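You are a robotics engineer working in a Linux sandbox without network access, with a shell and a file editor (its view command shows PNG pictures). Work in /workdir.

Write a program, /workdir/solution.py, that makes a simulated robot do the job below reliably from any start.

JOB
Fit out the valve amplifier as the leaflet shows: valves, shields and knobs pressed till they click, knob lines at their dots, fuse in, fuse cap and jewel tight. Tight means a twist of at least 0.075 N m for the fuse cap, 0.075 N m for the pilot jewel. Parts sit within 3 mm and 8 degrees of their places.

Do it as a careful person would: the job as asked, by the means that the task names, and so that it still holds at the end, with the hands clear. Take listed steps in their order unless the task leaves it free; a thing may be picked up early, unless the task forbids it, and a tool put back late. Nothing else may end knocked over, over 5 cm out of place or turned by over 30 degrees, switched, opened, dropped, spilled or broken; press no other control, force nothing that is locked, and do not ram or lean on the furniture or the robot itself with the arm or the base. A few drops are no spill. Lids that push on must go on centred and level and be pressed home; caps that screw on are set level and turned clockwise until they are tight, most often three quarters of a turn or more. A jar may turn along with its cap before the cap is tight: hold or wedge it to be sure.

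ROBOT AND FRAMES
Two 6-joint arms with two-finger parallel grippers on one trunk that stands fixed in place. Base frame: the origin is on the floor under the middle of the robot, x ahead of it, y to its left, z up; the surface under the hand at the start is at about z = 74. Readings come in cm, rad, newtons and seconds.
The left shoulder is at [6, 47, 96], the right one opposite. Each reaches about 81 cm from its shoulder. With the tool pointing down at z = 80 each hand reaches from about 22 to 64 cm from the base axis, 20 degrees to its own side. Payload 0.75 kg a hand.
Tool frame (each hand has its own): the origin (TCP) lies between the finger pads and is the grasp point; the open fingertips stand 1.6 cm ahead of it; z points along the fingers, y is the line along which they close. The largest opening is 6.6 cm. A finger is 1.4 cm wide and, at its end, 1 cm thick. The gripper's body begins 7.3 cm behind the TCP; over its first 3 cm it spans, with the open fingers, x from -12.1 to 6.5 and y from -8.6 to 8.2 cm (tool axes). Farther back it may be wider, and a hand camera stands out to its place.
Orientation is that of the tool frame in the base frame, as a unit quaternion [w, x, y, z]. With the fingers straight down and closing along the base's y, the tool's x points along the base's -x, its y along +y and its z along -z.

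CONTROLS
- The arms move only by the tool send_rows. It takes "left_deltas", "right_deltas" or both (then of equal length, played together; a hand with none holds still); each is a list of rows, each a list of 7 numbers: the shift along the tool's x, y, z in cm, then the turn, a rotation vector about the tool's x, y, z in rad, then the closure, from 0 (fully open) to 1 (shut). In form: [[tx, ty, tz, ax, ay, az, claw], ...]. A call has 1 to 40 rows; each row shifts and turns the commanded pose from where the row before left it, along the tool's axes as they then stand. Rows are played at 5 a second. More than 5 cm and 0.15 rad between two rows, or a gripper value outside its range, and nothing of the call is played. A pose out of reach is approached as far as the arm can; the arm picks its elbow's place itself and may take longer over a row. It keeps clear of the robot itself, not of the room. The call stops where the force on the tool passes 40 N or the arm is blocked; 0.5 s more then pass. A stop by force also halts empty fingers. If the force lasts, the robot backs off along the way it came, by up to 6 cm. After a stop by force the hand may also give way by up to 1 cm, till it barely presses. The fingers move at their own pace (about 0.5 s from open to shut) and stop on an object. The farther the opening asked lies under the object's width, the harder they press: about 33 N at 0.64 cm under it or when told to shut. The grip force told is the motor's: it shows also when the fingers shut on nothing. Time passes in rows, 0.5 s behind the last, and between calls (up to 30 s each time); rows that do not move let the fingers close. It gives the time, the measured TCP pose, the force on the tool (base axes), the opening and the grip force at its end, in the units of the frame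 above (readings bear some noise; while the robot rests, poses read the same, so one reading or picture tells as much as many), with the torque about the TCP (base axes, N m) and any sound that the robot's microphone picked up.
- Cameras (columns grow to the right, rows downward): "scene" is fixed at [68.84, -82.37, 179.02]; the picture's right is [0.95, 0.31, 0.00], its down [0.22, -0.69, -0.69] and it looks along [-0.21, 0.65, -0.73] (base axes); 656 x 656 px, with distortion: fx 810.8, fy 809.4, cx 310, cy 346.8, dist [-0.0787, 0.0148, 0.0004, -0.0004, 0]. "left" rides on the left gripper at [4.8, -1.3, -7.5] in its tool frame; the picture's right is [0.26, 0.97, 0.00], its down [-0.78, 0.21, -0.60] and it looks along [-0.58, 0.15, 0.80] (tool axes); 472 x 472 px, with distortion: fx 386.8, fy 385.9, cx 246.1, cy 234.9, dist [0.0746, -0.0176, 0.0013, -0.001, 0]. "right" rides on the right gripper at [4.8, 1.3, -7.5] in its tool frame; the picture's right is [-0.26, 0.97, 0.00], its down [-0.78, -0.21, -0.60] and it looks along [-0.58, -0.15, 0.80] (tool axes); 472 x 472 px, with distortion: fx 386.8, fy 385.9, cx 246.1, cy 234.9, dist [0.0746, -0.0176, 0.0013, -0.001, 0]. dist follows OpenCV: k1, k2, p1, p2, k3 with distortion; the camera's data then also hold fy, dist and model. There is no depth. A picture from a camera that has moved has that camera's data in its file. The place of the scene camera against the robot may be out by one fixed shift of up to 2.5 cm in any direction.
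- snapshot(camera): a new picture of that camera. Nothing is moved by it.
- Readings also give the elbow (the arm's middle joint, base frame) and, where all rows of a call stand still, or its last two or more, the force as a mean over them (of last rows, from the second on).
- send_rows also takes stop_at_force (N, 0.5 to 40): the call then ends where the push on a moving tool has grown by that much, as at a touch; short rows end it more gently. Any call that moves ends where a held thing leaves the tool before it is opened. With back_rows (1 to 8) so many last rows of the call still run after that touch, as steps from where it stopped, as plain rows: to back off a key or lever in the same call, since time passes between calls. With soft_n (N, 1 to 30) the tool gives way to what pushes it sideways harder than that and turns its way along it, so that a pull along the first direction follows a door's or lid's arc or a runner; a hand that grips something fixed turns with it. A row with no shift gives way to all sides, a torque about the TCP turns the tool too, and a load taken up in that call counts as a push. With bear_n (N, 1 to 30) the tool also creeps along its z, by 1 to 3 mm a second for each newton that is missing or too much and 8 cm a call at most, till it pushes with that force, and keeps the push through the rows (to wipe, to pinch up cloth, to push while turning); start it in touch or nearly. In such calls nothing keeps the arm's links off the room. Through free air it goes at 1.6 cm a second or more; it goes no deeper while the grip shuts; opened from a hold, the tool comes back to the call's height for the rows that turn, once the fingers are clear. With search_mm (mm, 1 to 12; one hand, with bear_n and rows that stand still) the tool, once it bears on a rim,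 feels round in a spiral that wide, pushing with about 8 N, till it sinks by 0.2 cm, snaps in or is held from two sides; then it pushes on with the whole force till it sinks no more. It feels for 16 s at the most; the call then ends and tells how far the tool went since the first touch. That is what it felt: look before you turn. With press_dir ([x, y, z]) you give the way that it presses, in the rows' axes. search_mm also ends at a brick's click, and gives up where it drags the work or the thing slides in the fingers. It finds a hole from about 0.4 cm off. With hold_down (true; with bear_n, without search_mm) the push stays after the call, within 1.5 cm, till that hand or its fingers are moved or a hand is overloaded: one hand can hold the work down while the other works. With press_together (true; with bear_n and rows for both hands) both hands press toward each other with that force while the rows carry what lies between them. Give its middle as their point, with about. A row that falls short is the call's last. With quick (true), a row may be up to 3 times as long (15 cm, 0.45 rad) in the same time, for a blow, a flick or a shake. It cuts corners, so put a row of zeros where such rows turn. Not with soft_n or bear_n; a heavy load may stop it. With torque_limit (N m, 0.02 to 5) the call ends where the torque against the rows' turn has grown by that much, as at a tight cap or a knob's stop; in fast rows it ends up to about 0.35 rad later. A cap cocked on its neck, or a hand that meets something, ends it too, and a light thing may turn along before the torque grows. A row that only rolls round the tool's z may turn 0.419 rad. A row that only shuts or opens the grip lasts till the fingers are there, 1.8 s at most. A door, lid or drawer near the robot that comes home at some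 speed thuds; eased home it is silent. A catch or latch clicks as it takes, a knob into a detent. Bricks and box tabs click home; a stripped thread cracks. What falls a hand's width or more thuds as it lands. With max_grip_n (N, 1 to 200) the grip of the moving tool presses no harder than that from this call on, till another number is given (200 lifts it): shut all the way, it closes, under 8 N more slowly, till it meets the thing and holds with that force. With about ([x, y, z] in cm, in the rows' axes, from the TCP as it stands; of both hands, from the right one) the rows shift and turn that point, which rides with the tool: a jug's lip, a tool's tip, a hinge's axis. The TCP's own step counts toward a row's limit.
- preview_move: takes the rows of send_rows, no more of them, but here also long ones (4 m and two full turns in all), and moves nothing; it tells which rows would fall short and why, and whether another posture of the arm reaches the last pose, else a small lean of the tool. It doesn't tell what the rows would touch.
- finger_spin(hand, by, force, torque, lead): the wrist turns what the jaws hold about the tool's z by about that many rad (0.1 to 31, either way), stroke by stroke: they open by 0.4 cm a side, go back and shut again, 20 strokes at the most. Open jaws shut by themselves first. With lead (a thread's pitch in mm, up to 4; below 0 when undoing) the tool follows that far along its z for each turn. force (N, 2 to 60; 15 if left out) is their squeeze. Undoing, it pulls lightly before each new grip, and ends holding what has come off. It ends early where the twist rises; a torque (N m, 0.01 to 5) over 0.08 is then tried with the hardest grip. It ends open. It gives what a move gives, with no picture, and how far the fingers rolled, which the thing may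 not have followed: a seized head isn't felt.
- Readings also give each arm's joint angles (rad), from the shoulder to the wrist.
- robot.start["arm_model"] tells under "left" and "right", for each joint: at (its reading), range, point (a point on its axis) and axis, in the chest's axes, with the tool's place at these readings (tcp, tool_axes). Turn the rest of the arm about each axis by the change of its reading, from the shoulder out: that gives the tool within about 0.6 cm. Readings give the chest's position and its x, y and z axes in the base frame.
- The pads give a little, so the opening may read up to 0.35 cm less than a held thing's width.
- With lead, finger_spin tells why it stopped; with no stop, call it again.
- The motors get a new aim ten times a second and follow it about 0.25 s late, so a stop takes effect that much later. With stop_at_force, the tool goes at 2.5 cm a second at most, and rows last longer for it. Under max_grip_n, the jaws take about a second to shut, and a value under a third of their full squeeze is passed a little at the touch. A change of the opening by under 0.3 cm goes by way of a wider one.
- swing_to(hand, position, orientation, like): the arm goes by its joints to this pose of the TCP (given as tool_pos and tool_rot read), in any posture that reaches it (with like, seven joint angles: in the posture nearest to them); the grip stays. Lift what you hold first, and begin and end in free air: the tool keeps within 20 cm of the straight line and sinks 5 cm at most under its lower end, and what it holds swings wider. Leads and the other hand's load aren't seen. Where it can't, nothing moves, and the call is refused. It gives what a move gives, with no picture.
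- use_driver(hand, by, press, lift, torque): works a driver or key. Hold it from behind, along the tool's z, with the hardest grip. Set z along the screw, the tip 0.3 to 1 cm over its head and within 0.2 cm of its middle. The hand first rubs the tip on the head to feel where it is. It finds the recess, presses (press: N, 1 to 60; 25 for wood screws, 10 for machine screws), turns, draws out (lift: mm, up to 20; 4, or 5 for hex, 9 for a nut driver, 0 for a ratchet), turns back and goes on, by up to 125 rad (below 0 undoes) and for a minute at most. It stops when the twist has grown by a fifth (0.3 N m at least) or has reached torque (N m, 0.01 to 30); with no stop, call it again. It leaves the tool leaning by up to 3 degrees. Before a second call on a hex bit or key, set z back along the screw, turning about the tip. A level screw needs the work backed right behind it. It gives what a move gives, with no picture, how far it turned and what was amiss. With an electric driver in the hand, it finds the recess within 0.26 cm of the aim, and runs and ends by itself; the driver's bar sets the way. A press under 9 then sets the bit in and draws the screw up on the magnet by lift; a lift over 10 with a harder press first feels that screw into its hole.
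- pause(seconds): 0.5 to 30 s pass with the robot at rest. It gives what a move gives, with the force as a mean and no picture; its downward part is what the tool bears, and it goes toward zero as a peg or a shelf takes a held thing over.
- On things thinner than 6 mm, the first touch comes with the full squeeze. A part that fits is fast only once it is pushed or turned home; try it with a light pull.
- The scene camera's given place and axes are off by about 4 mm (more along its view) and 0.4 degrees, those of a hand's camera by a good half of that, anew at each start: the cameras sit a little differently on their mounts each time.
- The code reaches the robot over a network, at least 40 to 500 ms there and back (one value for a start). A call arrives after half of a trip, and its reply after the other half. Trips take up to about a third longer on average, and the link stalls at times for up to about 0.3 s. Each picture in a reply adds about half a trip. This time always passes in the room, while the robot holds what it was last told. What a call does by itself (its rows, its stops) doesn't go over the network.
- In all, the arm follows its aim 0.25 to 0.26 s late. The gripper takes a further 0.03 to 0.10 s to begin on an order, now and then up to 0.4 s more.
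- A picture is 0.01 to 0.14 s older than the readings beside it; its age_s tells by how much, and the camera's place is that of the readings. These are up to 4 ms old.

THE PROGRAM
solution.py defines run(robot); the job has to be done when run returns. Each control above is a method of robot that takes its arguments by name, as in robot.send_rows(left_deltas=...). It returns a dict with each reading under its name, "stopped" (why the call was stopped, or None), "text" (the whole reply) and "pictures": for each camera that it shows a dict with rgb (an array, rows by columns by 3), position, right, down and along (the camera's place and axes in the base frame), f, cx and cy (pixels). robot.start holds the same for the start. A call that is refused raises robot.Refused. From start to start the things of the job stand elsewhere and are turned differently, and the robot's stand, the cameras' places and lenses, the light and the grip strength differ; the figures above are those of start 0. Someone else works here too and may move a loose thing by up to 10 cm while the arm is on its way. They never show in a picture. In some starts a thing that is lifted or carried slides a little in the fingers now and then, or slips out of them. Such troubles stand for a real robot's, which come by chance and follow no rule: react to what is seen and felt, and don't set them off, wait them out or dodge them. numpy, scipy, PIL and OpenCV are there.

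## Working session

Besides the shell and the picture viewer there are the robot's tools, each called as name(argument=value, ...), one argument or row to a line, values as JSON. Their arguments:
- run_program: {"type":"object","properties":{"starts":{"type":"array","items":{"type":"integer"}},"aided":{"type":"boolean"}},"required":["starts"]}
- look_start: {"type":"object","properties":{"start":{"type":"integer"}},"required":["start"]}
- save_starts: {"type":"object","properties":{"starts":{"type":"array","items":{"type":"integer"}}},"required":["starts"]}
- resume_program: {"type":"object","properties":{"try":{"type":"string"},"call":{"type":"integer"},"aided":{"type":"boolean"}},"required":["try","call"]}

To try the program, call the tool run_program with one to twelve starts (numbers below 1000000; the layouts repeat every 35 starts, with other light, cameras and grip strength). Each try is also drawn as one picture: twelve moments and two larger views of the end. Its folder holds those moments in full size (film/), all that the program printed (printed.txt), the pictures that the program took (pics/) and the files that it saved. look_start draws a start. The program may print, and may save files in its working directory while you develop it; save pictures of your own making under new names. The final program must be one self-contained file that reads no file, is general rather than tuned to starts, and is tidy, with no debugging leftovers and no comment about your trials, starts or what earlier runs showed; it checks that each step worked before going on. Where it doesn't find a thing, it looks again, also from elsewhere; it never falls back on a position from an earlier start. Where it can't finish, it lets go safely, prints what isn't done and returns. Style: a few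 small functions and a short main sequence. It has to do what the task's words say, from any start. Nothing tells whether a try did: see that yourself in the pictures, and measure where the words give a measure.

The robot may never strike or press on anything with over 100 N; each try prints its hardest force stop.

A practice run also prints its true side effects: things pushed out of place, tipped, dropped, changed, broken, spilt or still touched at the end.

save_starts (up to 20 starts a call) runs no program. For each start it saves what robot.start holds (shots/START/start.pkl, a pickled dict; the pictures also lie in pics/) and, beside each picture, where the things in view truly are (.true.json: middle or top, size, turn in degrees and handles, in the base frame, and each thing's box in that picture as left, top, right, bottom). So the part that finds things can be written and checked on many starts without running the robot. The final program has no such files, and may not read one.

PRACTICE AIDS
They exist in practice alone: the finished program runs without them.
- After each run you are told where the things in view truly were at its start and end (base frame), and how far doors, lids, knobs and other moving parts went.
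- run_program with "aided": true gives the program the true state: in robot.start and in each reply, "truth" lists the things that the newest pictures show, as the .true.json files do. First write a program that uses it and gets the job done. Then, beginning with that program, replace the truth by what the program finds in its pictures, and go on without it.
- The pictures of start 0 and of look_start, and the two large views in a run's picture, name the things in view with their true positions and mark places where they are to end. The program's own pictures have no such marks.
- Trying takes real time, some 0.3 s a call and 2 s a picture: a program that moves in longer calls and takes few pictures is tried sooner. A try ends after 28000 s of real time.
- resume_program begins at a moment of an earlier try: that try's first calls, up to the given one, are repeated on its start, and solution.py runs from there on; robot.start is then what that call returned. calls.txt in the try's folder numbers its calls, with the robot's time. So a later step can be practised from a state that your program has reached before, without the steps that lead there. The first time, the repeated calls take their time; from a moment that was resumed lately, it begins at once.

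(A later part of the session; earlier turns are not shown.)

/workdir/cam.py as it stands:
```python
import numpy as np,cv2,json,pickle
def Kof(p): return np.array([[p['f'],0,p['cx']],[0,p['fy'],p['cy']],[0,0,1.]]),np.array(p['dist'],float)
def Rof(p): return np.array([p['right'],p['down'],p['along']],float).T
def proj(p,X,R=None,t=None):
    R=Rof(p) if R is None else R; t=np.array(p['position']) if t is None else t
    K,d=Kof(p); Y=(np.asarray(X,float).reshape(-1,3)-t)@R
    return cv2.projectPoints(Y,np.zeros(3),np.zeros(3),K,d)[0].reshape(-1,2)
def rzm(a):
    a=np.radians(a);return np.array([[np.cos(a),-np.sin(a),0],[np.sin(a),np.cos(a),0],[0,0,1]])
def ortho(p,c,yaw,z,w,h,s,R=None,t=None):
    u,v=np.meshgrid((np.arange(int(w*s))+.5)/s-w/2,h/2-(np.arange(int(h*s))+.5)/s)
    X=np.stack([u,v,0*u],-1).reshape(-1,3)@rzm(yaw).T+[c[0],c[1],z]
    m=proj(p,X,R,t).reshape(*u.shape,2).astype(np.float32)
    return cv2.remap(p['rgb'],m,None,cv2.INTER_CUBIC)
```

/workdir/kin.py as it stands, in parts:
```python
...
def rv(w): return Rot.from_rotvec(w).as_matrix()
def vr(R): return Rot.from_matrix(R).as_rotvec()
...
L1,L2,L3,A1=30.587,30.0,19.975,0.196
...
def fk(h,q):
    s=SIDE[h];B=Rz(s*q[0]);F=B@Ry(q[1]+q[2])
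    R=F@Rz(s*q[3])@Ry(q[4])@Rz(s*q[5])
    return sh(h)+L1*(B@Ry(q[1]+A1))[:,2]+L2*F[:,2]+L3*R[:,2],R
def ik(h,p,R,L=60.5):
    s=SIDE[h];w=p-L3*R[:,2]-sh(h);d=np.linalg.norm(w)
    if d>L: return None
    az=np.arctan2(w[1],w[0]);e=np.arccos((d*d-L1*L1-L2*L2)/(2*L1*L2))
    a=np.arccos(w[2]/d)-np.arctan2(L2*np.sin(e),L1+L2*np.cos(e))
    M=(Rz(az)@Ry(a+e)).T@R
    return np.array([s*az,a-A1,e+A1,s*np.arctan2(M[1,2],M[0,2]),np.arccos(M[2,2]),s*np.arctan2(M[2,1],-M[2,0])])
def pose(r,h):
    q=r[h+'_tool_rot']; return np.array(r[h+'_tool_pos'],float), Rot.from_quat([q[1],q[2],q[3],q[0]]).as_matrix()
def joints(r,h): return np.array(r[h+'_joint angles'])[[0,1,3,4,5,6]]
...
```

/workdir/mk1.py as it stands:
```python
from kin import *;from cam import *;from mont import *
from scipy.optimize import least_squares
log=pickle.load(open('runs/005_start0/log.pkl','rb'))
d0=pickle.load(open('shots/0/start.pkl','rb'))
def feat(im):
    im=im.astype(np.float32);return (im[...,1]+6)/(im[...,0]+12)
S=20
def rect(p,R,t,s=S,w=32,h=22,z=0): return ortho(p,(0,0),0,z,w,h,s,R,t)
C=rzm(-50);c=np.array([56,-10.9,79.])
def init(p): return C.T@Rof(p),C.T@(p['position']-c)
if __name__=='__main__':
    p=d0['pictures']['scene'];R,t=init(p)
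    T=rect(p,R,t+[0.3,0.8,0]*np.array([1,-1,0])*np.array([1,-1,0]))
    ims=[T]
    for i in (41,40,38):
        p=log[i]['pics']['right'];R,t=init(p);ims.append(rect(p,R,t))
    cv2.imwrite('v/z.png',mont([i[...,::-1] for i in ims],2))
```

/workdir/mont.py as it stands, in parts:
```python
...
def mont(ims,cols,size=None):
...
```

View /workdir/v/z.png

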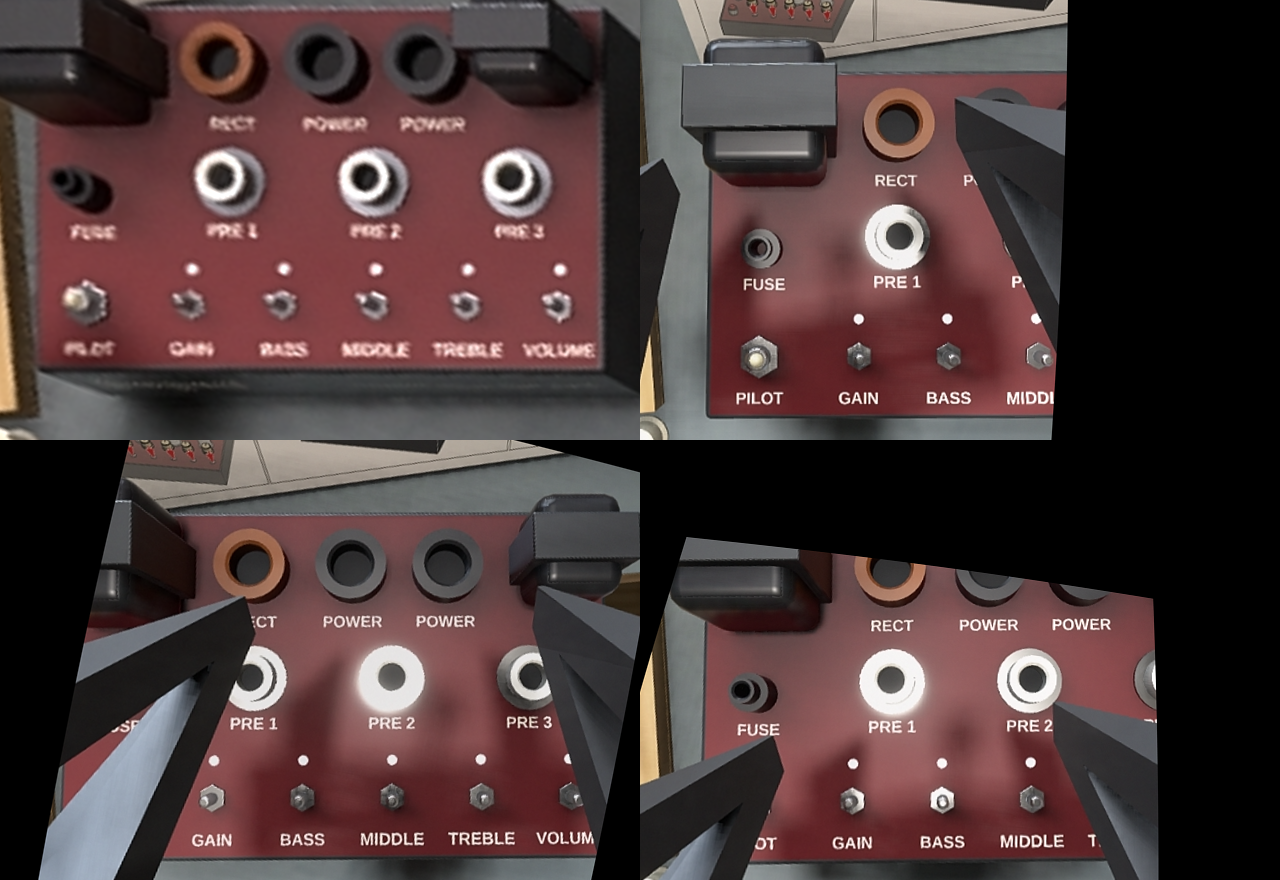

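```bash
cd /workdir; cat > mk2.py <<'E'
from mk1 import *
W=[(-11.4,-8,1.5),(-6.4,-8,1.3),(-1.8,-8,1.4),(2.8,-8,1.9),(7.4,-8,2.0),(12,-8,1.9),(-11.2,-2.25,1.3),(-4.4,-2.15,1.5),(2.8,-2.15,1.5),(10,-2.15,1.5),(-4.4,3.2,1.4),(.85,3.2,1.8),(5.7,3.2,1.8)]
W=[(x,y,w,.45) for x,y,w in W]+[(-6.4+4.6*i,-4.05,.6,.55) for i in range(5)]
W=np.array(W)
S=30
def px(x,y): return (x+16)*S-.5,(11-y)*S-.5
def cut(T,x,y,w,h,m=0):
    return cv2.getRectSubPix(T,(2*int(w*S)+1+2*m,2*int(h*S)+1+2*m),px(x,y))
def match(T,I,P,m,thr):
    o=[]
    for k,(x,y,w,h) in enumerate(W):
        a=cut(T,x,y,w,h);b=cut(I,*P[k],w,h,m)
        r=cv2.matchTemplate(b,a,cv2.TM_CCOEFF_NORMED);j,i=np.unravel_index(r.argmax(),r.shape)
        if r[j,i]>thr and 0<i<2*m and 0<j<2*m:
            dx=.5*(r[j,i-1]-r[j,i+1])/(r[j,i-1]-2*r[j,i]+r[j,i+1]);dy=.5*(r[j-1,i]-r[j+1,i])/(r[j-1,i]-2*r[j,i]+r[j+1,i])
            o.append((k,P[k][0]+(i+dx-m)/S,P[k][1]-(j+dy-m)/S,r[j,i]))
    return np.array(o)
def pnp(p,R,t,X,uv,pr=1):
    def f(v): return np.r_[(proj(p,X,R@rv(v[:3]),t+v[3:])-uv).ravel(),pr*v[:3]*10,pr*v[3:]*.5]
    s=least_squares(f,np.zeros(6),loss='cauchy',f_scale=1.0);v=s.x
    return R@rv(v[:3]),t+v[3:],np.linalg.norm(s.fun[:-6].reshape(-1,2),axis=1)
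p=d0['pictures']['scene'];R,t=init(p)
im=rect(p,R,t+[.3,.8,0],20)
M=cv2.getAffineTransform(np.float32([[38,368],[600,368],[600,8]]),np.float32([px(-14,-9),px(14,-9),px(14,9)]))
T=feat(cv2.warpAffine(im,M,(32*S,22*S),flags=cv2.INTER_CUBIC))
V=[]
for i,e in enumerate(log):
    for c,p in e['pics'].items():
        if c!='scene' and i not in (47,48,57,59,61,50): V.append([i,p,*init(p)])
for c in ['right']: p=d0['pictures'][c];V.append([-1,p,*init(p)])
P=W[:,:2].copy()
for it in range(4):
    obs=[]
    for v in V:
        i,p,R,t=v
        for m in ([60,20,8] if it==0 else [12,5]):
            I=feat(rect(p,R,t,S))
            if it==0: I=cv2.GaussianBlur(I,(0,0),2.5)
            o=match(T,I,P,m,.55 if it==0 else .8)
            if m==60:
                d=o[:,1:3]-P[o[:,0].astype(int)];n=(np.linalg.norm(d[:,None]-d[None],axis=2)<.5).sum(1);o=o[np.linalg.norm(d-d[n.argmax()],axis=1)<.7]
            if len(o)<2: break
            k=o[:,0].astype(int);uv=proj(p,np.c_[o[:,1:3],0*k],R,t)
            R,t,res=pnp(p,R,t,np.c_[P[k],0*k],uv,.3)
        v[2:]=R,t
        print(it,i,len(o),(res<1).sum(),np.median(res).round(2),end=' | ')
        if (res<1.5).sum()>=5: obs.append((v,k[res<1.5],uv[res<1.5]))
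    print()
    def f(x):
        Q=P+x[:36].reshape(-1,2);o=[(Q-W[:,:2]).ravel()*1]
        o.append((Q[13:]-W[13:,:2]).ravel()*300)
        for j,(v,k,uv) in enumerate(obs):
            y=x[36+6*j:42+6*j];o.append((proj(v[1],np.c_[Q[k],0*k],v[2]@rv(y[:3]),v[3]+y[3:])-uv).ravel())
        return np.concatenate(o)
    s=least_squares(f,np.zeros(36+6*len(obs)),loss='soft_l1',f_scale=.3);x=s.x;P=P+x[:36].reshape(-1,2)
    print('rms',np.sqrt(np.mean(s.fun[46:]**2)));print((P-W[:,:2]).round(2).tolist())
    for j,(v,k,uv) in enumerate(obs):
        y=x[36+6*j:42+6*j];v[2:]=v[2]@rv(y[:3]),v[3]+y[3:]
    # template
    W[:13,:2]=P[:13];P=W[:,:2].copy()
    Is=[feat(rect(v[1],v[2],v[3],S)) for v,_,_ in obs]
    T=np.zeros_like(T)
    for k,(x,y,w,h) in enumerate(W):
        u,vv=px(x,y);sl=np.s_[int(vv-h*S-3):int(vv+h*S+5),int(u-w*S-3):int(u+w*S+5)];st=[];wt=[]
        for I,(v,ks,uv) in zip(Is,obs):
            if k in ks:
                a=I[sl];lo,hi=np.percentile(a,[25,98]);st.append((a-lo)/(hi-lo));dd=v[3]-[x,y,0];wt.append(dd[2]/np.linalg.norm(dd)**2)
        b=np.argsort(wt)[::-1][:5];T[sl]=np.median([st[j] for j in b],0)
cv2.imwrite('v/z.png',np.clip(T*255,0,255))
pickle.dump((W,T,[(v[0],v[1],v[2],v[3],k,uv) for v,k,uv in obs]),open('model0.pkl','wb'))
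E
time python3 mk2.py
```

```text
Still running in the background as job /tmp/bash_jobs.1000/fe9d843a7a3a (pid 1394).
```

View /workdir/v/z.png

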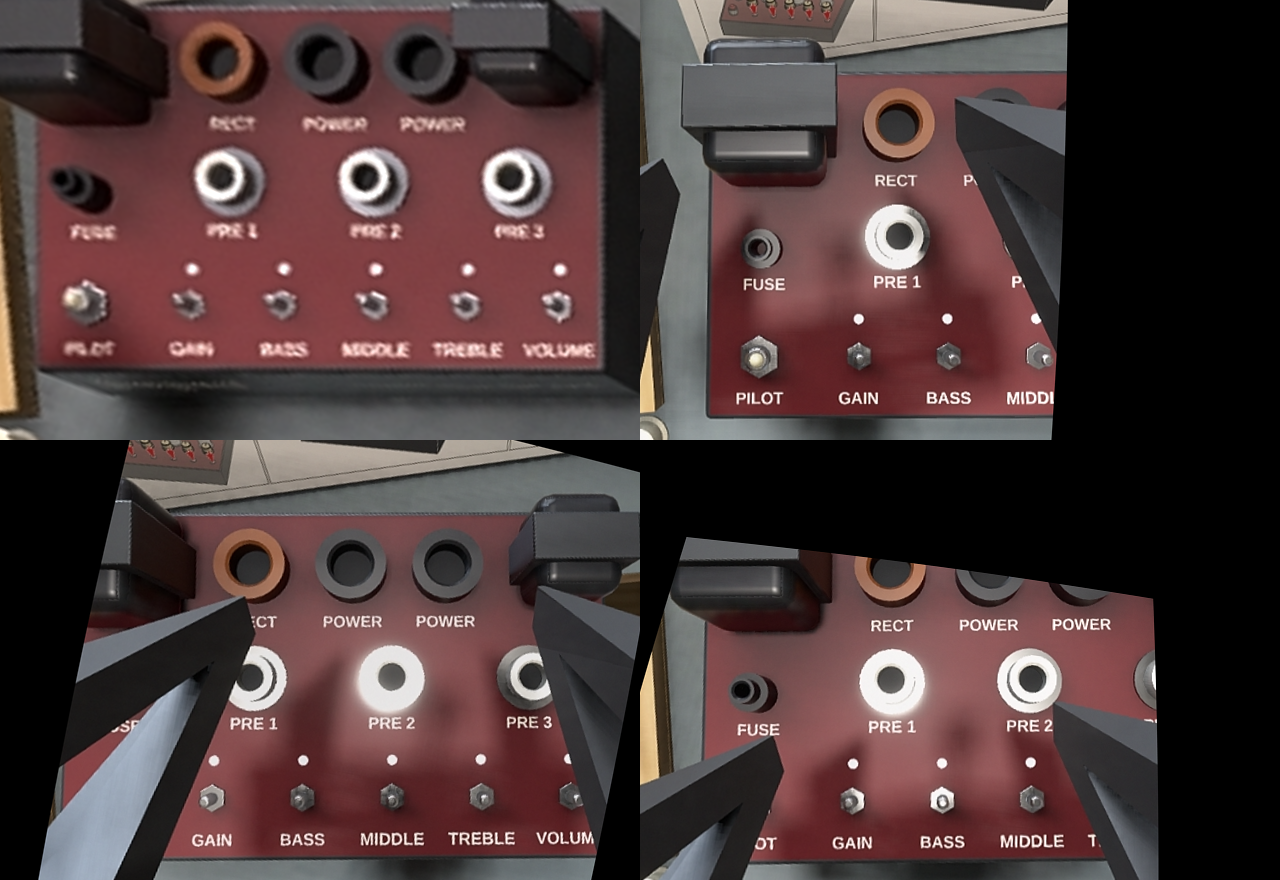

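```bash
cd /workdir; kill -- -$(cat /tmp/bash_jobs.1000/fe9d843a7a3a/pid); python3 - <<'E'
s=open('cam.py').read()
s=s.replace("""    return cv2.projectPoints(Y,np.zeros(3),np.zeros(3),K,d)[0].reshape(-1,2)""","""    z=np.maximum(Y[:,2],1e-3);x=np.clip(Y[:,0]/z,-1.5,1.5);y=np.clip(Y[:,1]/z,-1.5,1.5);r=x*x+y*y;g=1+r*(d[0]+r*(d[1]+r*d[4]))
    return np.stack([K[0,0]*(x*g+2*d[2]*x*y+d[3]*(r+2*x*x))+K[0,2],K[1,1]*(y*g+d[2]*(r+2*y*y)+2*d[3]*x*y)+K[1,2]],-1)""")
open('cam.py','w').write(s)
E
sed -i 's/loss=.soft_l1.,f_scale=.3)/loss="soft_l1",f_scale=.3,max_nfev=15,x_scale="jac")/' mk2.py; export OMP_NUM_THREADS=1; time python3 mk2.py | cut -c1-700
```

```text
0 1 14 14 0.23 | 0 2 10 8 0.4 | 0 3 9 8 0.44 | 0 32 12 11 0.41 | 0 33 8 8 0.34 | 0 34 3 3 0.15 | 0 35 5 5 0.33 | 0 36 14 14 0.3 | 0 37 15 14 0.32 | 0 38 12 12 0.3 | 0 39 13 13 0.39 | 0 40 14 14 0.29 | 0 41 10 10 0.41 | 0 42 13 12 0.2 | 0 43 6 6 0.27 | 0 44 10 10 0.2 | 0 46 7 6 0.48 | 0 49 13 13 0.18 | 0 51 12 12 0.13 | 0 52 17 17 0.17 | 0 53 16 16 0.15 | 0 54 10 10 0.11 | 0 55 16 15 0.15 | 0 -1 18 18 0.13 | 
rms 0.1653790409875252
[[0.02, -0.01], [0.0, -0.01], [0.0, 0.01], [0.0, 0.02], [-0.01, 0.02], [-0.02, 0.03], [0.01, -0.05], [0.01, -0.03], [0.01, -0.03], [-0.01, -0.02], [0.01, -0.06], [0.01, -0.04], [0.01, -0.05], [-0.0, 0.0], [0.0, -0.0], [-0.0, 0.0], [0.0, -0.0], [-0.0, 0.0]]
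1 1 14 14 0.03 | 1 2 8 8 0.07 | 1 3 8 8 0.07 | 1 32 11 11 0.04 | 1 33 7 7 0.04 | 1 34 3 3 0.02 | 1 35 5 5 0.05 | 1 36 14 14 0.07 | 1 37 15 15 0.05 | 1 38 12 12 0.07 | 1 39 13 13 0.06 | 1 40 14 14 0.05 | 1 41 8 8 0.03 | 1 42 12 12 0.05 | 1 43 6 6 0.07 | 1 44 9 9 0.06 | 1 46 6 6 0.14 | 1 49 13 13 0.04 | 1 51 6 6 0.05 | 1 52 13 13 0.07 | 1 53 12 12 0.05 | 1 54 7 7 0.06 | 1 55 5 5 0.06 | 1 -1 18 18 0.05 | 
rms 0.04809806611870916
[[0.01, 0.0], [0.0, 0.0], [0.0, 0.0], [-0.0, 0.0], [0.0, 0.0], [0.0, 0.0], [-0.0, 0.01], [0.0, -0.0], [-0.0, -0.0], [-0.01, -0.0], [0.01, -0.01], [-0.0, -0.01], [-0.01, -0.01], [-0.0, -0.0], [0.0, -0.0], [-0.0, 0.0], [-0.0, -0.0], [0.0, -0.0]]
2 1 14 14 0.02 | 2 2 8 8 0.05 | 2 3 8 8 0.03 | 2 32 11 11 0.03 | 2 33 7 7 0.02 | 2 34 3 3 0.01 | 2 35 5 5 0.04 | 2 36 14 14 0.04 | 2 37 15 15 0.04 | 2 38 12 12 0.04 | 2 39 13 13 0.03 | 2 40 14 14 0.04 | 2 41 8 8 0.03 | 2 42 12 12 0.04 | 2 43 6 6 0.04 | 2 44 9 9 0.04 | 2 46 6 6 0.15 | 2 49 13 13 0.02 | 2 51 5 5 0.04 | 2 52 14 14 0.05 | 2 53 13 13 0.04 | 2 54 7 7 0.06 | 2 55 5 5 0.06 | 2 -1 18 18 0.05 | 
rms 0.047048857375717804
[[0.0, -0.0], [0.0, 0.0], [0.0, 0.0], [-0.0, 0.0], [-0.0, 0.0], [-0.0, 0.0], [-0.0, 0.0], [-0.0, -0.0], [-0.0, -0.0], [-0.0, 0.0], [0.0, 0.0], [0.0, -0.0], [0.0, -0.0], [-0.0, -0.0], [0.0, 0.0], [0.0, 0.0], [-0.0, -0.0], [0.0, 0.0]]
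3 1 14 14 0.03 | 3 2 8 8 0.05 | 3 3 8 8 0.03 | 3 32 11 11 0.03 | 3 33 7 7 0.02 | 3 34 3 3 0.01 | 3 35 5 5 0.04 | 3 36 14 14 0.04 | 3 37 15 15 0.04 | 3 38 12 12 0.04 | 3 39 13 13 0.03 | 3 40 14 14 0.04 | 3 41 8 8 0.03 | 3 42 12 12 0.04 | 3 43 6 6 0.04 | 3 44 9 9 0.04 | 3 46 6 6 0.15 | 3 49 13 13 0.02 | 3 51 5 5 0.04 | 3 52 13 13 0.04 | 3 53 13 13 0.05 | 3 54 7 7 0.05 | 3 55 5 5 0.06 | 3 -1 18 18 0.05 | 
rms 0.0474907319152791
[[0.0, -0.0], [0.0, -0.0], [0.0, 0.0], [-0.0, 0.0], [-0.0, 0.0], [-0.0, 0.0], [-0.0, 0.0], [-0.0, -0.0], [-0.0, -0.0], [-0.0, -0.0], [0.0, 0.0], [0.0, -0.0], [0.0, 0.0], [-0.0, -0.0], [0.0, 0.0], [0.0, 0.0], [-0.0, -0.0], [0.0, 0.0]][ WARN:0@62.920] global loadsave.cpp:1063 imwrite_ Unsupported depth image for selected encoder is fallbacked to CV_8U.

real	1m3.527s
user	0m58.440s
sys	0m7.824s
```

View /workdir/v/z.png

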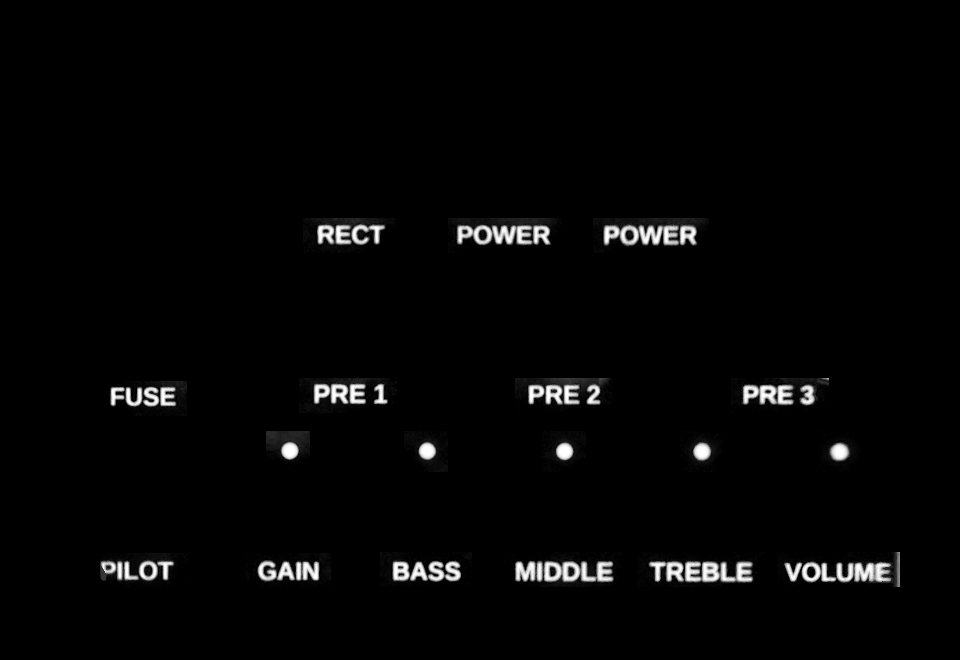

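```bash
cd /workdir; cat > an1.py <<'E'
from kin import *;from cam import *
from scipy.optimize import least_squares
np.set_printoptions(linewidth=200,suppress=True,precision=2)
W,T,obs=pickle.load(open('model0.pkl','rb'))
log=pickle.load(open('runs/005_start0/log.pkl','rb'));d0=pickle.load(open('shots/0/start.pkl','rb'))
C=rzm(-50);c=np.array([56,-10.9,79.])
D=[]
for i,p,R,t,k,uv in obs:
    r=d0 if i<0 else log[i]['r'];h='right' if i<0 else log[i]['h']
    P,Q=pose(r,h);Q0=Q
    Rm=Q.T@Rof(p);tm=Q.T@(p['position']-P)
    Rt=C@R@Rm.T;Pt=C@t*4.6/4.58+c-Rt@tm
    q=ik(h,P,Q,61);qt=ik(h,Pt,Rt,61)
    qc=q if i<0 else ik(h,*log[i]['cmd'])
    print(i,h[0],len(k),'q',q,'dp',Pt-P,'dR',np.degrees(vr(Rt@Q.T)),'tool',np.degrees(vr(Q.T@Rt)),'tm',tm)
    D.append((h,q,qc,Pt,Rt,P,Q,len(k)))
pickle.dump(D,open('D0.pkl','wb'))
E
python3 an1.py
```

```text
1 r 14 q [0.66 0.53 1.18 0.01 1.42 0.  ] dp [-0.82  0.48  0.22] dR [ 1.55 -3.04 -0.8 ] tool [ 0.63 -3.36  0.78] tm [ 4.58  1.17 -7.38]
2 r 8 q [0.72 0.63 1.1  0.   1.25 0.  ] dp [-0.88  0.6   0.34] dR [ 1.97 -2.78 -0.7 ] tool [ 0.46 -3.39  0.62] tm [ 4.73  1.19 -7.38]
3 r 8 q [0.68 0.63 1.22 0.   1.06 0.  ] dp [-0.88  0.57  0.32] dR [ 1.86 -2.83 -0.6 ] tool [ 0.44 -3.37  0.5 ] tm [ 4.77  1.16 -7.4 ]
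32 r 11 q [ 0.55  0.64  1.21  0.01  1.11 -0.01] dp [-0.75  0.39  0.22] dR [ 1.3  -3.11 -0.68] tool [ 0.64 -3.33  0.55] tm [ 4.76  1.15 -7.43]
33 r 7 q [ 0.48  0.69  1.13  0.01  1.14 -0.01] dp [-0.67  0.29  0.19] dR [ 0.98 -3.27 -0.73] tool [ 0.77 -3.36  0.57] tm [ 4.71  1.05 -7.44]
35 r 5 q [0.77 0.72 1.06 0.   1.18 0.01] dp [-0.94  0.74  0.32] dR [ 2.2  -2.61 -0.64] tool [ 0.34 -3.4   0.58] tm [ 4.83  1.18 -7.46]
36 r 14 q [0.78 0.73 1.05 0.   1.18 1.04] dp [-1.02  1.17  0.36] dR [ 2.17 -2.62 -0.65] tool [-2.73 -2.06  0.58] tm [ 4.68  1.17 -7.43]
37 r 15 q [0.67 0.63 1.18 0.01 1.11 2.09] dp [-0.55  1.21  0.53] dR [ 1.89 -2.81 -0.64] tool [-3.14  1.32  0.53] tm [ 4.65  1.28 -7.48]
38 r 12 q [0.65 0.55 1.28 0.01 0.91 2.96] dp [-0.36  0.93  0.87] dR [ 2.09 -2.94 -0.56] tool [-0.96  3.49  0.45] tm [ 4.72  1.39 -7.43]
39 r 13 q [0.64 0.57 1.24 0.   0.73 2.97] dp [-0.49  0.87  1.1 ] dR [ 2.21 -2.85 -0.42] tool [-0.78  3.53  0.38] tm [ 4.74  1.44 -7.46]
40 r 14 q [0.57 0.57 1.3  0.01 0.64 2.96] dp [-0.41  0.74  1.09] dR [ 2.   -2.96 -0.39] tool [-0.75  3.5   0.35] tm [ 4.7   1.35 -7.42]
41 r 8 q [ 0.74  0.56  1.32 -0.01  0.6   2.98] dp [-0.7   1.03  1.19] dR [ 2.61 -2.58 -0.3 ] tool [-0.65  3.6   0.36] tm [ 4.76  1.32 -7.46]
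42 r 12 q [0.67 0.59 1.19 0.01 1.1  1.05] dp [-0.92  0.96  0.47] dR [ 1.87 -2.85 -0.66] tool [-2.74 -2.08  0.52] tm [ 4.7   1.2  -7.43]
43 r 6 q [ 0.67  0.59  1.18  0.    1.1  -0.69] dp [-0.65  0.35  0.4 ] dR [ 1.81 -2.86 -0.69] tool [ 2.55 -2.27  0.56] tm [ 4.83  1.19 -7.46]
44 r 9 q [ 0.59  0.59  1.27  0.01  1.03 -1.57] dp [-0.24  0.27  0.44] dR [ 1.53 -3.06 -0.66] tool [3.4  0.58 0.5 ] tm [ 4.84  1.24 -7.43]
46 r 6 q [ 0.63  0.52  1.61  0.02  0.43 -0.01] dp [-1.13  0.49  0.41] dR [ 1.98 -2.73 -0.23] tool [ 0.11 -3.37  0.17] tm [ 4.83  1.17 -7.44]
49 r 13 q [0.64 0.52 1.34 0.   1.31 0.  ] dp [-0.83  0.46  0.17] dR [ 1.47 -3.06 -0.68] tool [ 0.64 -3.33  0.69] tm [ 4.79  1.14 -7.46]
51 l 5 q [ 0.78  0.39  1.36 -0.    1.22  0.01] dp [-0.67  0.34  0.23] dR [ 0.41 -3.16 -0.83] tool [-2.32 -1.98  1.23] tm [ 4.74 -1.25 -7.54]
52 l 13 q [ 0.84  0.68  1.05  0.    1.07 -0.  ] dp [-0.71  0.02  0.11] dR [ 0.01 -3.   -0.84] tool [-1.83 -1.99  1.55] tm [ 4.7  -1.31 -7.53]
53 l 13 q [ 0.86  0.76  1.01 -0.    0.86  0.  ] dp [-0.9  -0.16  0.07] dR [-0.13 -2.97 -1.08] tool [-1.37 -2.04  1.99] tm [ 4.69 -1.26 -7.5 ]
54 l 7 q [ 0.74  0.43  1.41  0.    1.32 -0.  ] dp [-0.49  0.42  0.02] dR [ 0.33 -3.02 -1.04] tool [-2.3  -2.    1.01] tm [ 4.87 -1.28 -7.58]
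55 l 5 q [ 0.7   0.09  1.82  0.41  0.88 -0.87] dp [ 0.38  0.87 -1.06] dR [-1.41 -0.9  -0.47] tool [-0.28 -1.56  0.71] tm [ 4.71 -1.3  -7.56]
-1 r 18 q [0.94 0.44 1.12 0.   1.59 0.93] dp [-1.27  1.12  0.47] dR [ 2.51 -2.4  -0.91] tool [-2.51 -2.39  0.92] tm [ 4.7   1.19 -7.43]
```

```bash
cd /workdir; cat > an2.py <<'E'
from kin import *;from cam import *
from scipy.optimize import least_squares
np.set_printoptions(linewidth=200,suppress=True,precision=2)
W,T,obs=pickle.load(open('model0.pkl','rb'))
log=pickle.load(open('runs/005_start0/log.pkl','rb'));d0=pickle.load(open('shots/0/start.pkl','rb'))
h='right'
P,Q=pose(d0,h);p=d0['pictures'][h];Rm=Q.T@Rof(p);tm=Q.T@(p['position']-P)
u,_,vt=np.linalg.svd(Rm);Rm=u@vt
D=[]
for i,p,R,t,k,uv in obs:
    if i>=0 and log[i]['h']!=h: continue
    u,_,vt=np.linalg.svd(Rof(p));Q=u@vt@Rm.T;P=p['position']-Q@tm
    q=ik(h,P,Q,61);qc=q if i<0 else ik(h,*log[i]['cmd']);qj=joints(d0 if i<0 else log[i]['r'],h)
    D.append((i,q,qc,R,t,len(k),qj))
def grav(q):
    a=np.sin(q[1]+A1);b=np.sin(q[1]+q[2]);c=np.sin(q[1]+q[2]+q[4])
    return np.array([0,a+.7*b+.25*c,b+.35*c,0,c,0])
for mode in range(4):
  def f(x,pr=False):
    o=[]
    for i,q,qc,R,t,n,qj in D:
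        qq=q+x[:6]*.01+(grav(q)*x[17:23]*.01 if mode&1 else 0)+((qc-q)*x[23:29] if mode&2 else 0)
        P,Q=fk(h,qq);Rc=Q@Rm@rv(x[6:9]*.01);tc=P+Q@(tm+x[9:12])
        C=rzm(-50+x[12]);c=np.array([56,-10.9,79.])+x[13:16]
        Rt=C@R;tt=C@t*(1+x[16]*.01)+c
        e=np.r_[tt-Rt@Rm.T@tm-(tc-Rc@Rm.T@tm),vr(Rt@Rc.T)*20]
        if pr: print(i,n,e[:3]*10,np.degrees(e[3:]/20),((qc-q)*1000).round(0))
        o.append(e/.05)
    return np.r_[np.concatenate(o),x[:6]/5,x[6:9]/.5,x[9:12]/.2,x[12]/.5,x[13:15]/.05,x[15],x[16],x[17:23]/3,x[23:29]]
  s=least_squares(f,np.zeros(29));x=s.x
  print(mode,'rms mm',np.sqrt(np.mean(s.fun[:-29]**2))*.5,'off',x[:6],'mount',x[6:12],'ch',x[12:17],'g',x[17:23],'b',x[23:])
  if mode in(1,3): f(x,True)
E
python3 an2.py
```

```text
0 rms mm 0.35633165601195976 off [ 1.71 -2.86  3.71 -1.2  -6.86  2.02] mount [ 0.18 -0.07 -0.    0.27  0.   -0.34] ch [ 0.66  0.1   0.06  1.09 -2.42] g [0. 0. 0. 0. 0. 0.] b [0. 0. 0. 0. 0. 0.]
1 rms mm 0.3360635821341868 off [ 1.71 -3.95  3.37 -1.19 -6.83  1.98] mount [ 0.17 -0.07 -0.    0.28  0.01 -0.35] ch [ 0.68  0.09  0.05  1.08 -2.33] g [ 0.    0.7   0.45  0.   -0.43  0.  ] b [0. 0. 0. 0. 0. 0.]
1 14 [ 0.34  0.03 -0.54] [ 0.01 -0.01 -0.04] [  4.  22. -17.  -7.   2.  -1.]
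2 8 [-0.14 -0.42 -0.1 ] [0.1  0.01 0.02] [  0.  21. -25.  -4.   2.  -1.]
3 8 [ 0.02 -0.01  0.02] [ 0.03 -0.    0.02] [ -5. -15.   4.  -5. -10.   0.]
32 11 [-0.22 -0.31 -0.54] [-0.08 -0.05 -0.02] [  3.  12.  -8. -13.   5.   9.]
33 7 [-0.65 -0.76 -0.78] [-0.16 -0.13 -0.04] [  3.  11.  -9. -15.   2.   7.]
35 5 [-0.62 -0.26  0.25] [0.18 0.05 0.04] [ -1.  15. -10.  -3.   1.  -4.]
36 14 [-0.82 -0.32  0.14] [0.06 0.   0.01] [-2.  7.  4. -3. -2.  7.]
37 15 [-0.13 -0.27  0.02] [-0.07  0.07 -0.  ] [ -1. -32.  10.  -7.  -6.   8.]
38 12 [-0.22 -0.31  0.32] [ 0.03 -0.01 -0.  ] [  1. -29.   5.  -5.  -4.   5.]
39 13 [-0.34 -0.28  0.05] [ 0.04 -0.01  0.04] [  1.  18. -15.  -8.  -7.   2.]
40 14 [-0.06 -0.34  0.04] [0.02 0.02 0.03] [ 2. 15. -2. -9. -1.  7.]
41 8 [-0.11  0.2   0.74] [ 0.1  -0.    0.04] [  3. -19. -13.   4. -11.  -5.]
42 12 [-0.1  -0.16 -0.02] [-0.04 -0.05 -0.  ] [ 2.  5.  3. -9. -3. -3.]
43 6 [-0.01 -0.11 -0.18] [0.02 0.03 0.  ] [ 2.  8. -3. -7. -1. -3.]
44 9 [ 0.19  0.09 -0.19] [-0.06  0.05 -0.  ] [ 1. -2.  3. -7. -5.  5.]
46 6 [0.73 1.32 0.03] [-0.09  0.03  0.1 ] [ -3. -25.  -4. -21.   1.  18.]
49 13 [0.67 0.5  0.05] [-0.03  0.03 -0.02] [ -1. -17. -12.  -4.   3.   1.]
-1 18 [0.59 0.86 0.66] [ 0.1   0.09 -0.07] [0. 0. 0. 0. 0. 0.]
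2 rms mm 0.33048402773438046 off [ 1.72 -3.    3.66 -1.09 -6.65  2.04] mount [ 0.16 -0.06  0.01  0.28  0.01 -0.37] ch [ 0.66  0.09  0.05  1.17 -2.28] g [ 0. -0. -0. -0.  0. -0.] b [-0.08  0.03  0.03  0.19  0.01  0.04]
3 rms mm 0.3129191109460323 off [ 1.73 -4.14  3.64 -1.06 -6.63  2.02] mount [ 0.15 -0.05  0.01  0.3   0.01 -0.38] ch [ 0.67  0.08  0.05  1.15 -2.14] g [ 0.    0.75  0.14  0.   -0.37  0.  ] b [-0.1   0.02  0.02  0.23  0.01  0.07]
1 14 [ 0.16  0.11 -0.34] [ 0.02 -0.01 -0.03] [  4.  22. -17.  -7.   2.  -1.]
2 8 [-0.12 -0.51 -0.02] [ 0.07 -0.02  0.02] [  0.  21. -25.  -4.   2.  -1.]
3 8 [ 0.24 -0.26 -0.1 ] [ 0.01 -0.   -0.01] [ -5. -15.   4.  -5. -10.   0.]
32 11 [-0.35 -0.14 -0.47] [-0.02 -0.03 -0.  ] [  3.  12.  -8. -13.   5.   9.]
33 7 [-0.77 -0.58 -0.74] [-0.07 -0.09 -0.03] [  3.  11.  -9. -15.   2.   7.]
35 5 [-0.51 -0.31  0.31] [0.16 0.01 0.02] [ -1.  15. -10.  -3.   1.  -4.]
36 14 [-0.67 -0.38  0.2 ] [ 0.05 -0.03  0.04] [-2.  7.  4. -3. -2.  7.]
37 15 [-0.07 -0.32 -0.24] [-0.07  0.09  0.02] [ -1. -32.  10.  -7.  -6.   8.]
38 12 [-0.19 -0.3   0.07] [ 0.02 -0.02  0.02] [  1. -29.   5.  -5.  -4.   5.]
39 13 [-0.33 -0.27  0.14] [ 0.07 -0.01  0.04] [  1.  18. -15.  -8.  -7.   2.]
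40 14 [-0.04 -0.27  0.22] [0.06 0.01 0.05] [ 2. 15. -2. -9. -1.  7.]
41 8 [-0.11  0.2   0.43] [ 0.   -0.06  0.08] [  3. -19. -13.   4. -11.  -5.]
42 12 [-0.17 -0.01  0.09] [ 0.   -0.02 -0.02] [ 2.  5.  3. -9. -3. -3.]
43 6 [-0.04  0.02 -0.07] [ 0.03  0.02 -0.01] [ 2.  8. -3. -7. -1. -3.]
44 9 [ 0.21  0.11 -0.16] [-0.05  0.03  0.01] [ 1. -2.  3. -7. -5.  5.]
46 6 [ 0.69  1.24 -0.13] [-0.01  0.11  0.02] [ -3. -25.  -4. -21.   1.  18.]
49 13 [ 0.66  0.23 -0.09] [-0.06  0.03 -0.02] [ -1. -17. -12.  -4.   3.   1.]
-1 18 [0.62 0.95 0.89] [ 0.06  0.03 -0.07] [0. 0. 0. 0. 0. 0.]
```

```bash
cd /workdir; cat > an3.py <<'E'
from kin import *;from cam import *;from mont import *
from scipy.optimize import minimize
from scipy.ndimage import map_coordinates as mc
np.set_printoptions(linewidth=200,suppress=True,precision=3)
W,T,obs=pickle.load(open('model0.pkl','rb'))
O={o[0]:o for o in obs}
def samp(p,R,t,X):
    uv=proj(p,X,R,t);ok=(uv>2).all(1)&(uv<469).all(1)
    return np.stack([mc(p['f32'][...,c],uv.T[::-1],order=1) for c in range(3)],-1),ok
for o in obs: o[1]['f32']=np.log(cv2.GaussianBlur(o[1]['rgb'].astype(np.float32),(0,0),.6)+15)
a=np.linspace(0,2*np.pi,60,endpoint=False);U=np.c_[np.cos(a),np.sin(a),0*a]
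def score(x,sg):
    s=0
    for i,p,R,t,k,uv in obs:
        A,o1=samp(p,R,t,x[:3]+U*(x[3]-.035));B,o2=samp(p,R,t,x[:3]+U*(x[3]+.035))
        d=(A-B).mean(1)*sg if sg else np.linalg.norm(A-B,axis=1)
        s+=(np.tanh(d*3)*(o1&o2)).sum()
    return -s
for n,x,sg in [('rect out',(-4.4,6,1.2,1.8),0),('rect in',(-4.4,6,1.2,1.15),-1),('pw1 out',(.85,6,1.2,1.8),0),('pw1 in',(.85,6,1.2,1.15),-1),('pw2 in',(5.7,6,1.2,1.15),-1),
  ('pre1 out',(-4.4,.2,1.2,1.2),1),('pre1 in',(-4.4,.2,1.2,.7),-1),('pre2 out',(2.8,.2,1.2,1.2),1),('pre2 in',(2.8,.2,1.2,.7),-1),('pre3 in',(10,.2,1.2,.7),-1),('pre2 fl',(2.8,.2,.2,1.7),0),('fuse in',(-11.2,-.3,2.2,.42),-1),('fuse out',(-11.2,-.3,2.2,.62),1),('fuse body',(-11.2,-.3,1.4,1.0),0),('lamp',(-11.4,-5.8,1,.4),1),
  ('sh1',(-6.4,-5.8,1.5,.25),1),('sh3',(2.8,-5.8,1.5,.25),1),('sh5',(12,-5.8,1.5,.25),1),('dot1',(-6.35,-4.05,0,.27),1),('dot5',(12,-4.05,0,.27),1)]:
    best=[]
    for dz in (-.4,0,.4):
        x0=np.array(x)+[0,0,dz,0]
        s=minimize(score,x0,args=(sg,),method='Nelder-Mead',options=dict(initial_simplex=np.r_[[x0],x0+np.eye(4)*.1],xatol=.003,fatol=.1,maxfev=150));best.append((s.fun,s.x))
    best.sort(key=lambda b:b[0]);print(n,best[0][1],round(best[0][0]),best[1][1])
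ims=[]
for i in (41,40,1,52):
    o=O[i];im=ortho(o[1],(0,0),0,0,31,21,25,o[2],o[3])[...,::-1].copy()
    cv2.rectangle(im,(int(1.5*25),int(1.5*25)),(int(29.5*25),int(19.5*25)),(0,255,0),1);ims.append(im)
cv2.imwrite('v/z.png',mont(ims,2))
E
export OMP_NUM_THREADS=1; time python3 an3.py
```

```text
rect out [-4.282  5.896  1.248  1.782] -696 [-4.28   5.896  1.247  1.781]
rect in [-4.282  5.884  1.107  1.028] -707 [-4.283  5.905  1.257  1.176]
pw1 out [0.81  5.887 1.24  1.776] -658 [0.81  5.888 1.24  1.775]
pw1 in [0.772 5.838 1.127 1.04 ] -639 [0.774 5.841 1.123 1.04 ]
pw2 in [5.658 5.835 1.129 1.031] -563 [5.656 5.836 1.128 1.032]
pre1 out [-4.292  0.209  0.984  1.193] -744 [-4.29   0.208  0.984  1.193]
pre1 in [-4.292  0.2    0.864  0.673] -1068 [-4.291  0.2    0.865  0.673]
pre2 out [2.835 0.187 0.991 1.196] -762 [2.834 0.19  0.991 1.197]
pre2 in [2.836 0.178 0.871 0.67 ] -975 [2.836 0.178 0.87  0.67 ]
pre3 in [9.949 0.167 0.882 0.658] -498 [9.946 0.166 0.885 0.657]
pre2 fl [2.833 0.195 0.187 1.692] -888 [2.832 0.194 0.188 1.691]
fuse in [-11.215  -0.388   2.104   0.349] -598 [-11.21   -0.383   2.108   0.351]
fuse out [-11.235  -0.371   2.157   0.602] -193 [-11.228  -0.388   2.185   0.604]
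fuse body [-11.221  -0.396   1.39    0.963] -553 [-11.219  -0.396   1.39    0.963]
lamp [-11.436  -5.827   0.912   0.501] -346 [-11.437  -5.827   0.909   0.502]
sh1 [-6.36  -5.832  1.06   0.21 ] -570 [-6.411 -5.703  1.058  0.115]
sh3 [ 2.795 -5.837  1.052  0.205] -679 [ 2.795 -5.837  1.05   0.206]
sh5 [11.838 -5.802  1.076  0.124] -362 [11.756 -5.846  1.699  0.26 ]
dot1 [-6.336 -4.022  0.001  0.275] -986 [-6.337 -4.022  0.001  0.277]
dot5 [11.979 -4.071  0.     0.292] -481 [11.979 -4.071  0.002  0.292]
real	1m7.581s
user	1m6.849s
sys	0m0.616s
```

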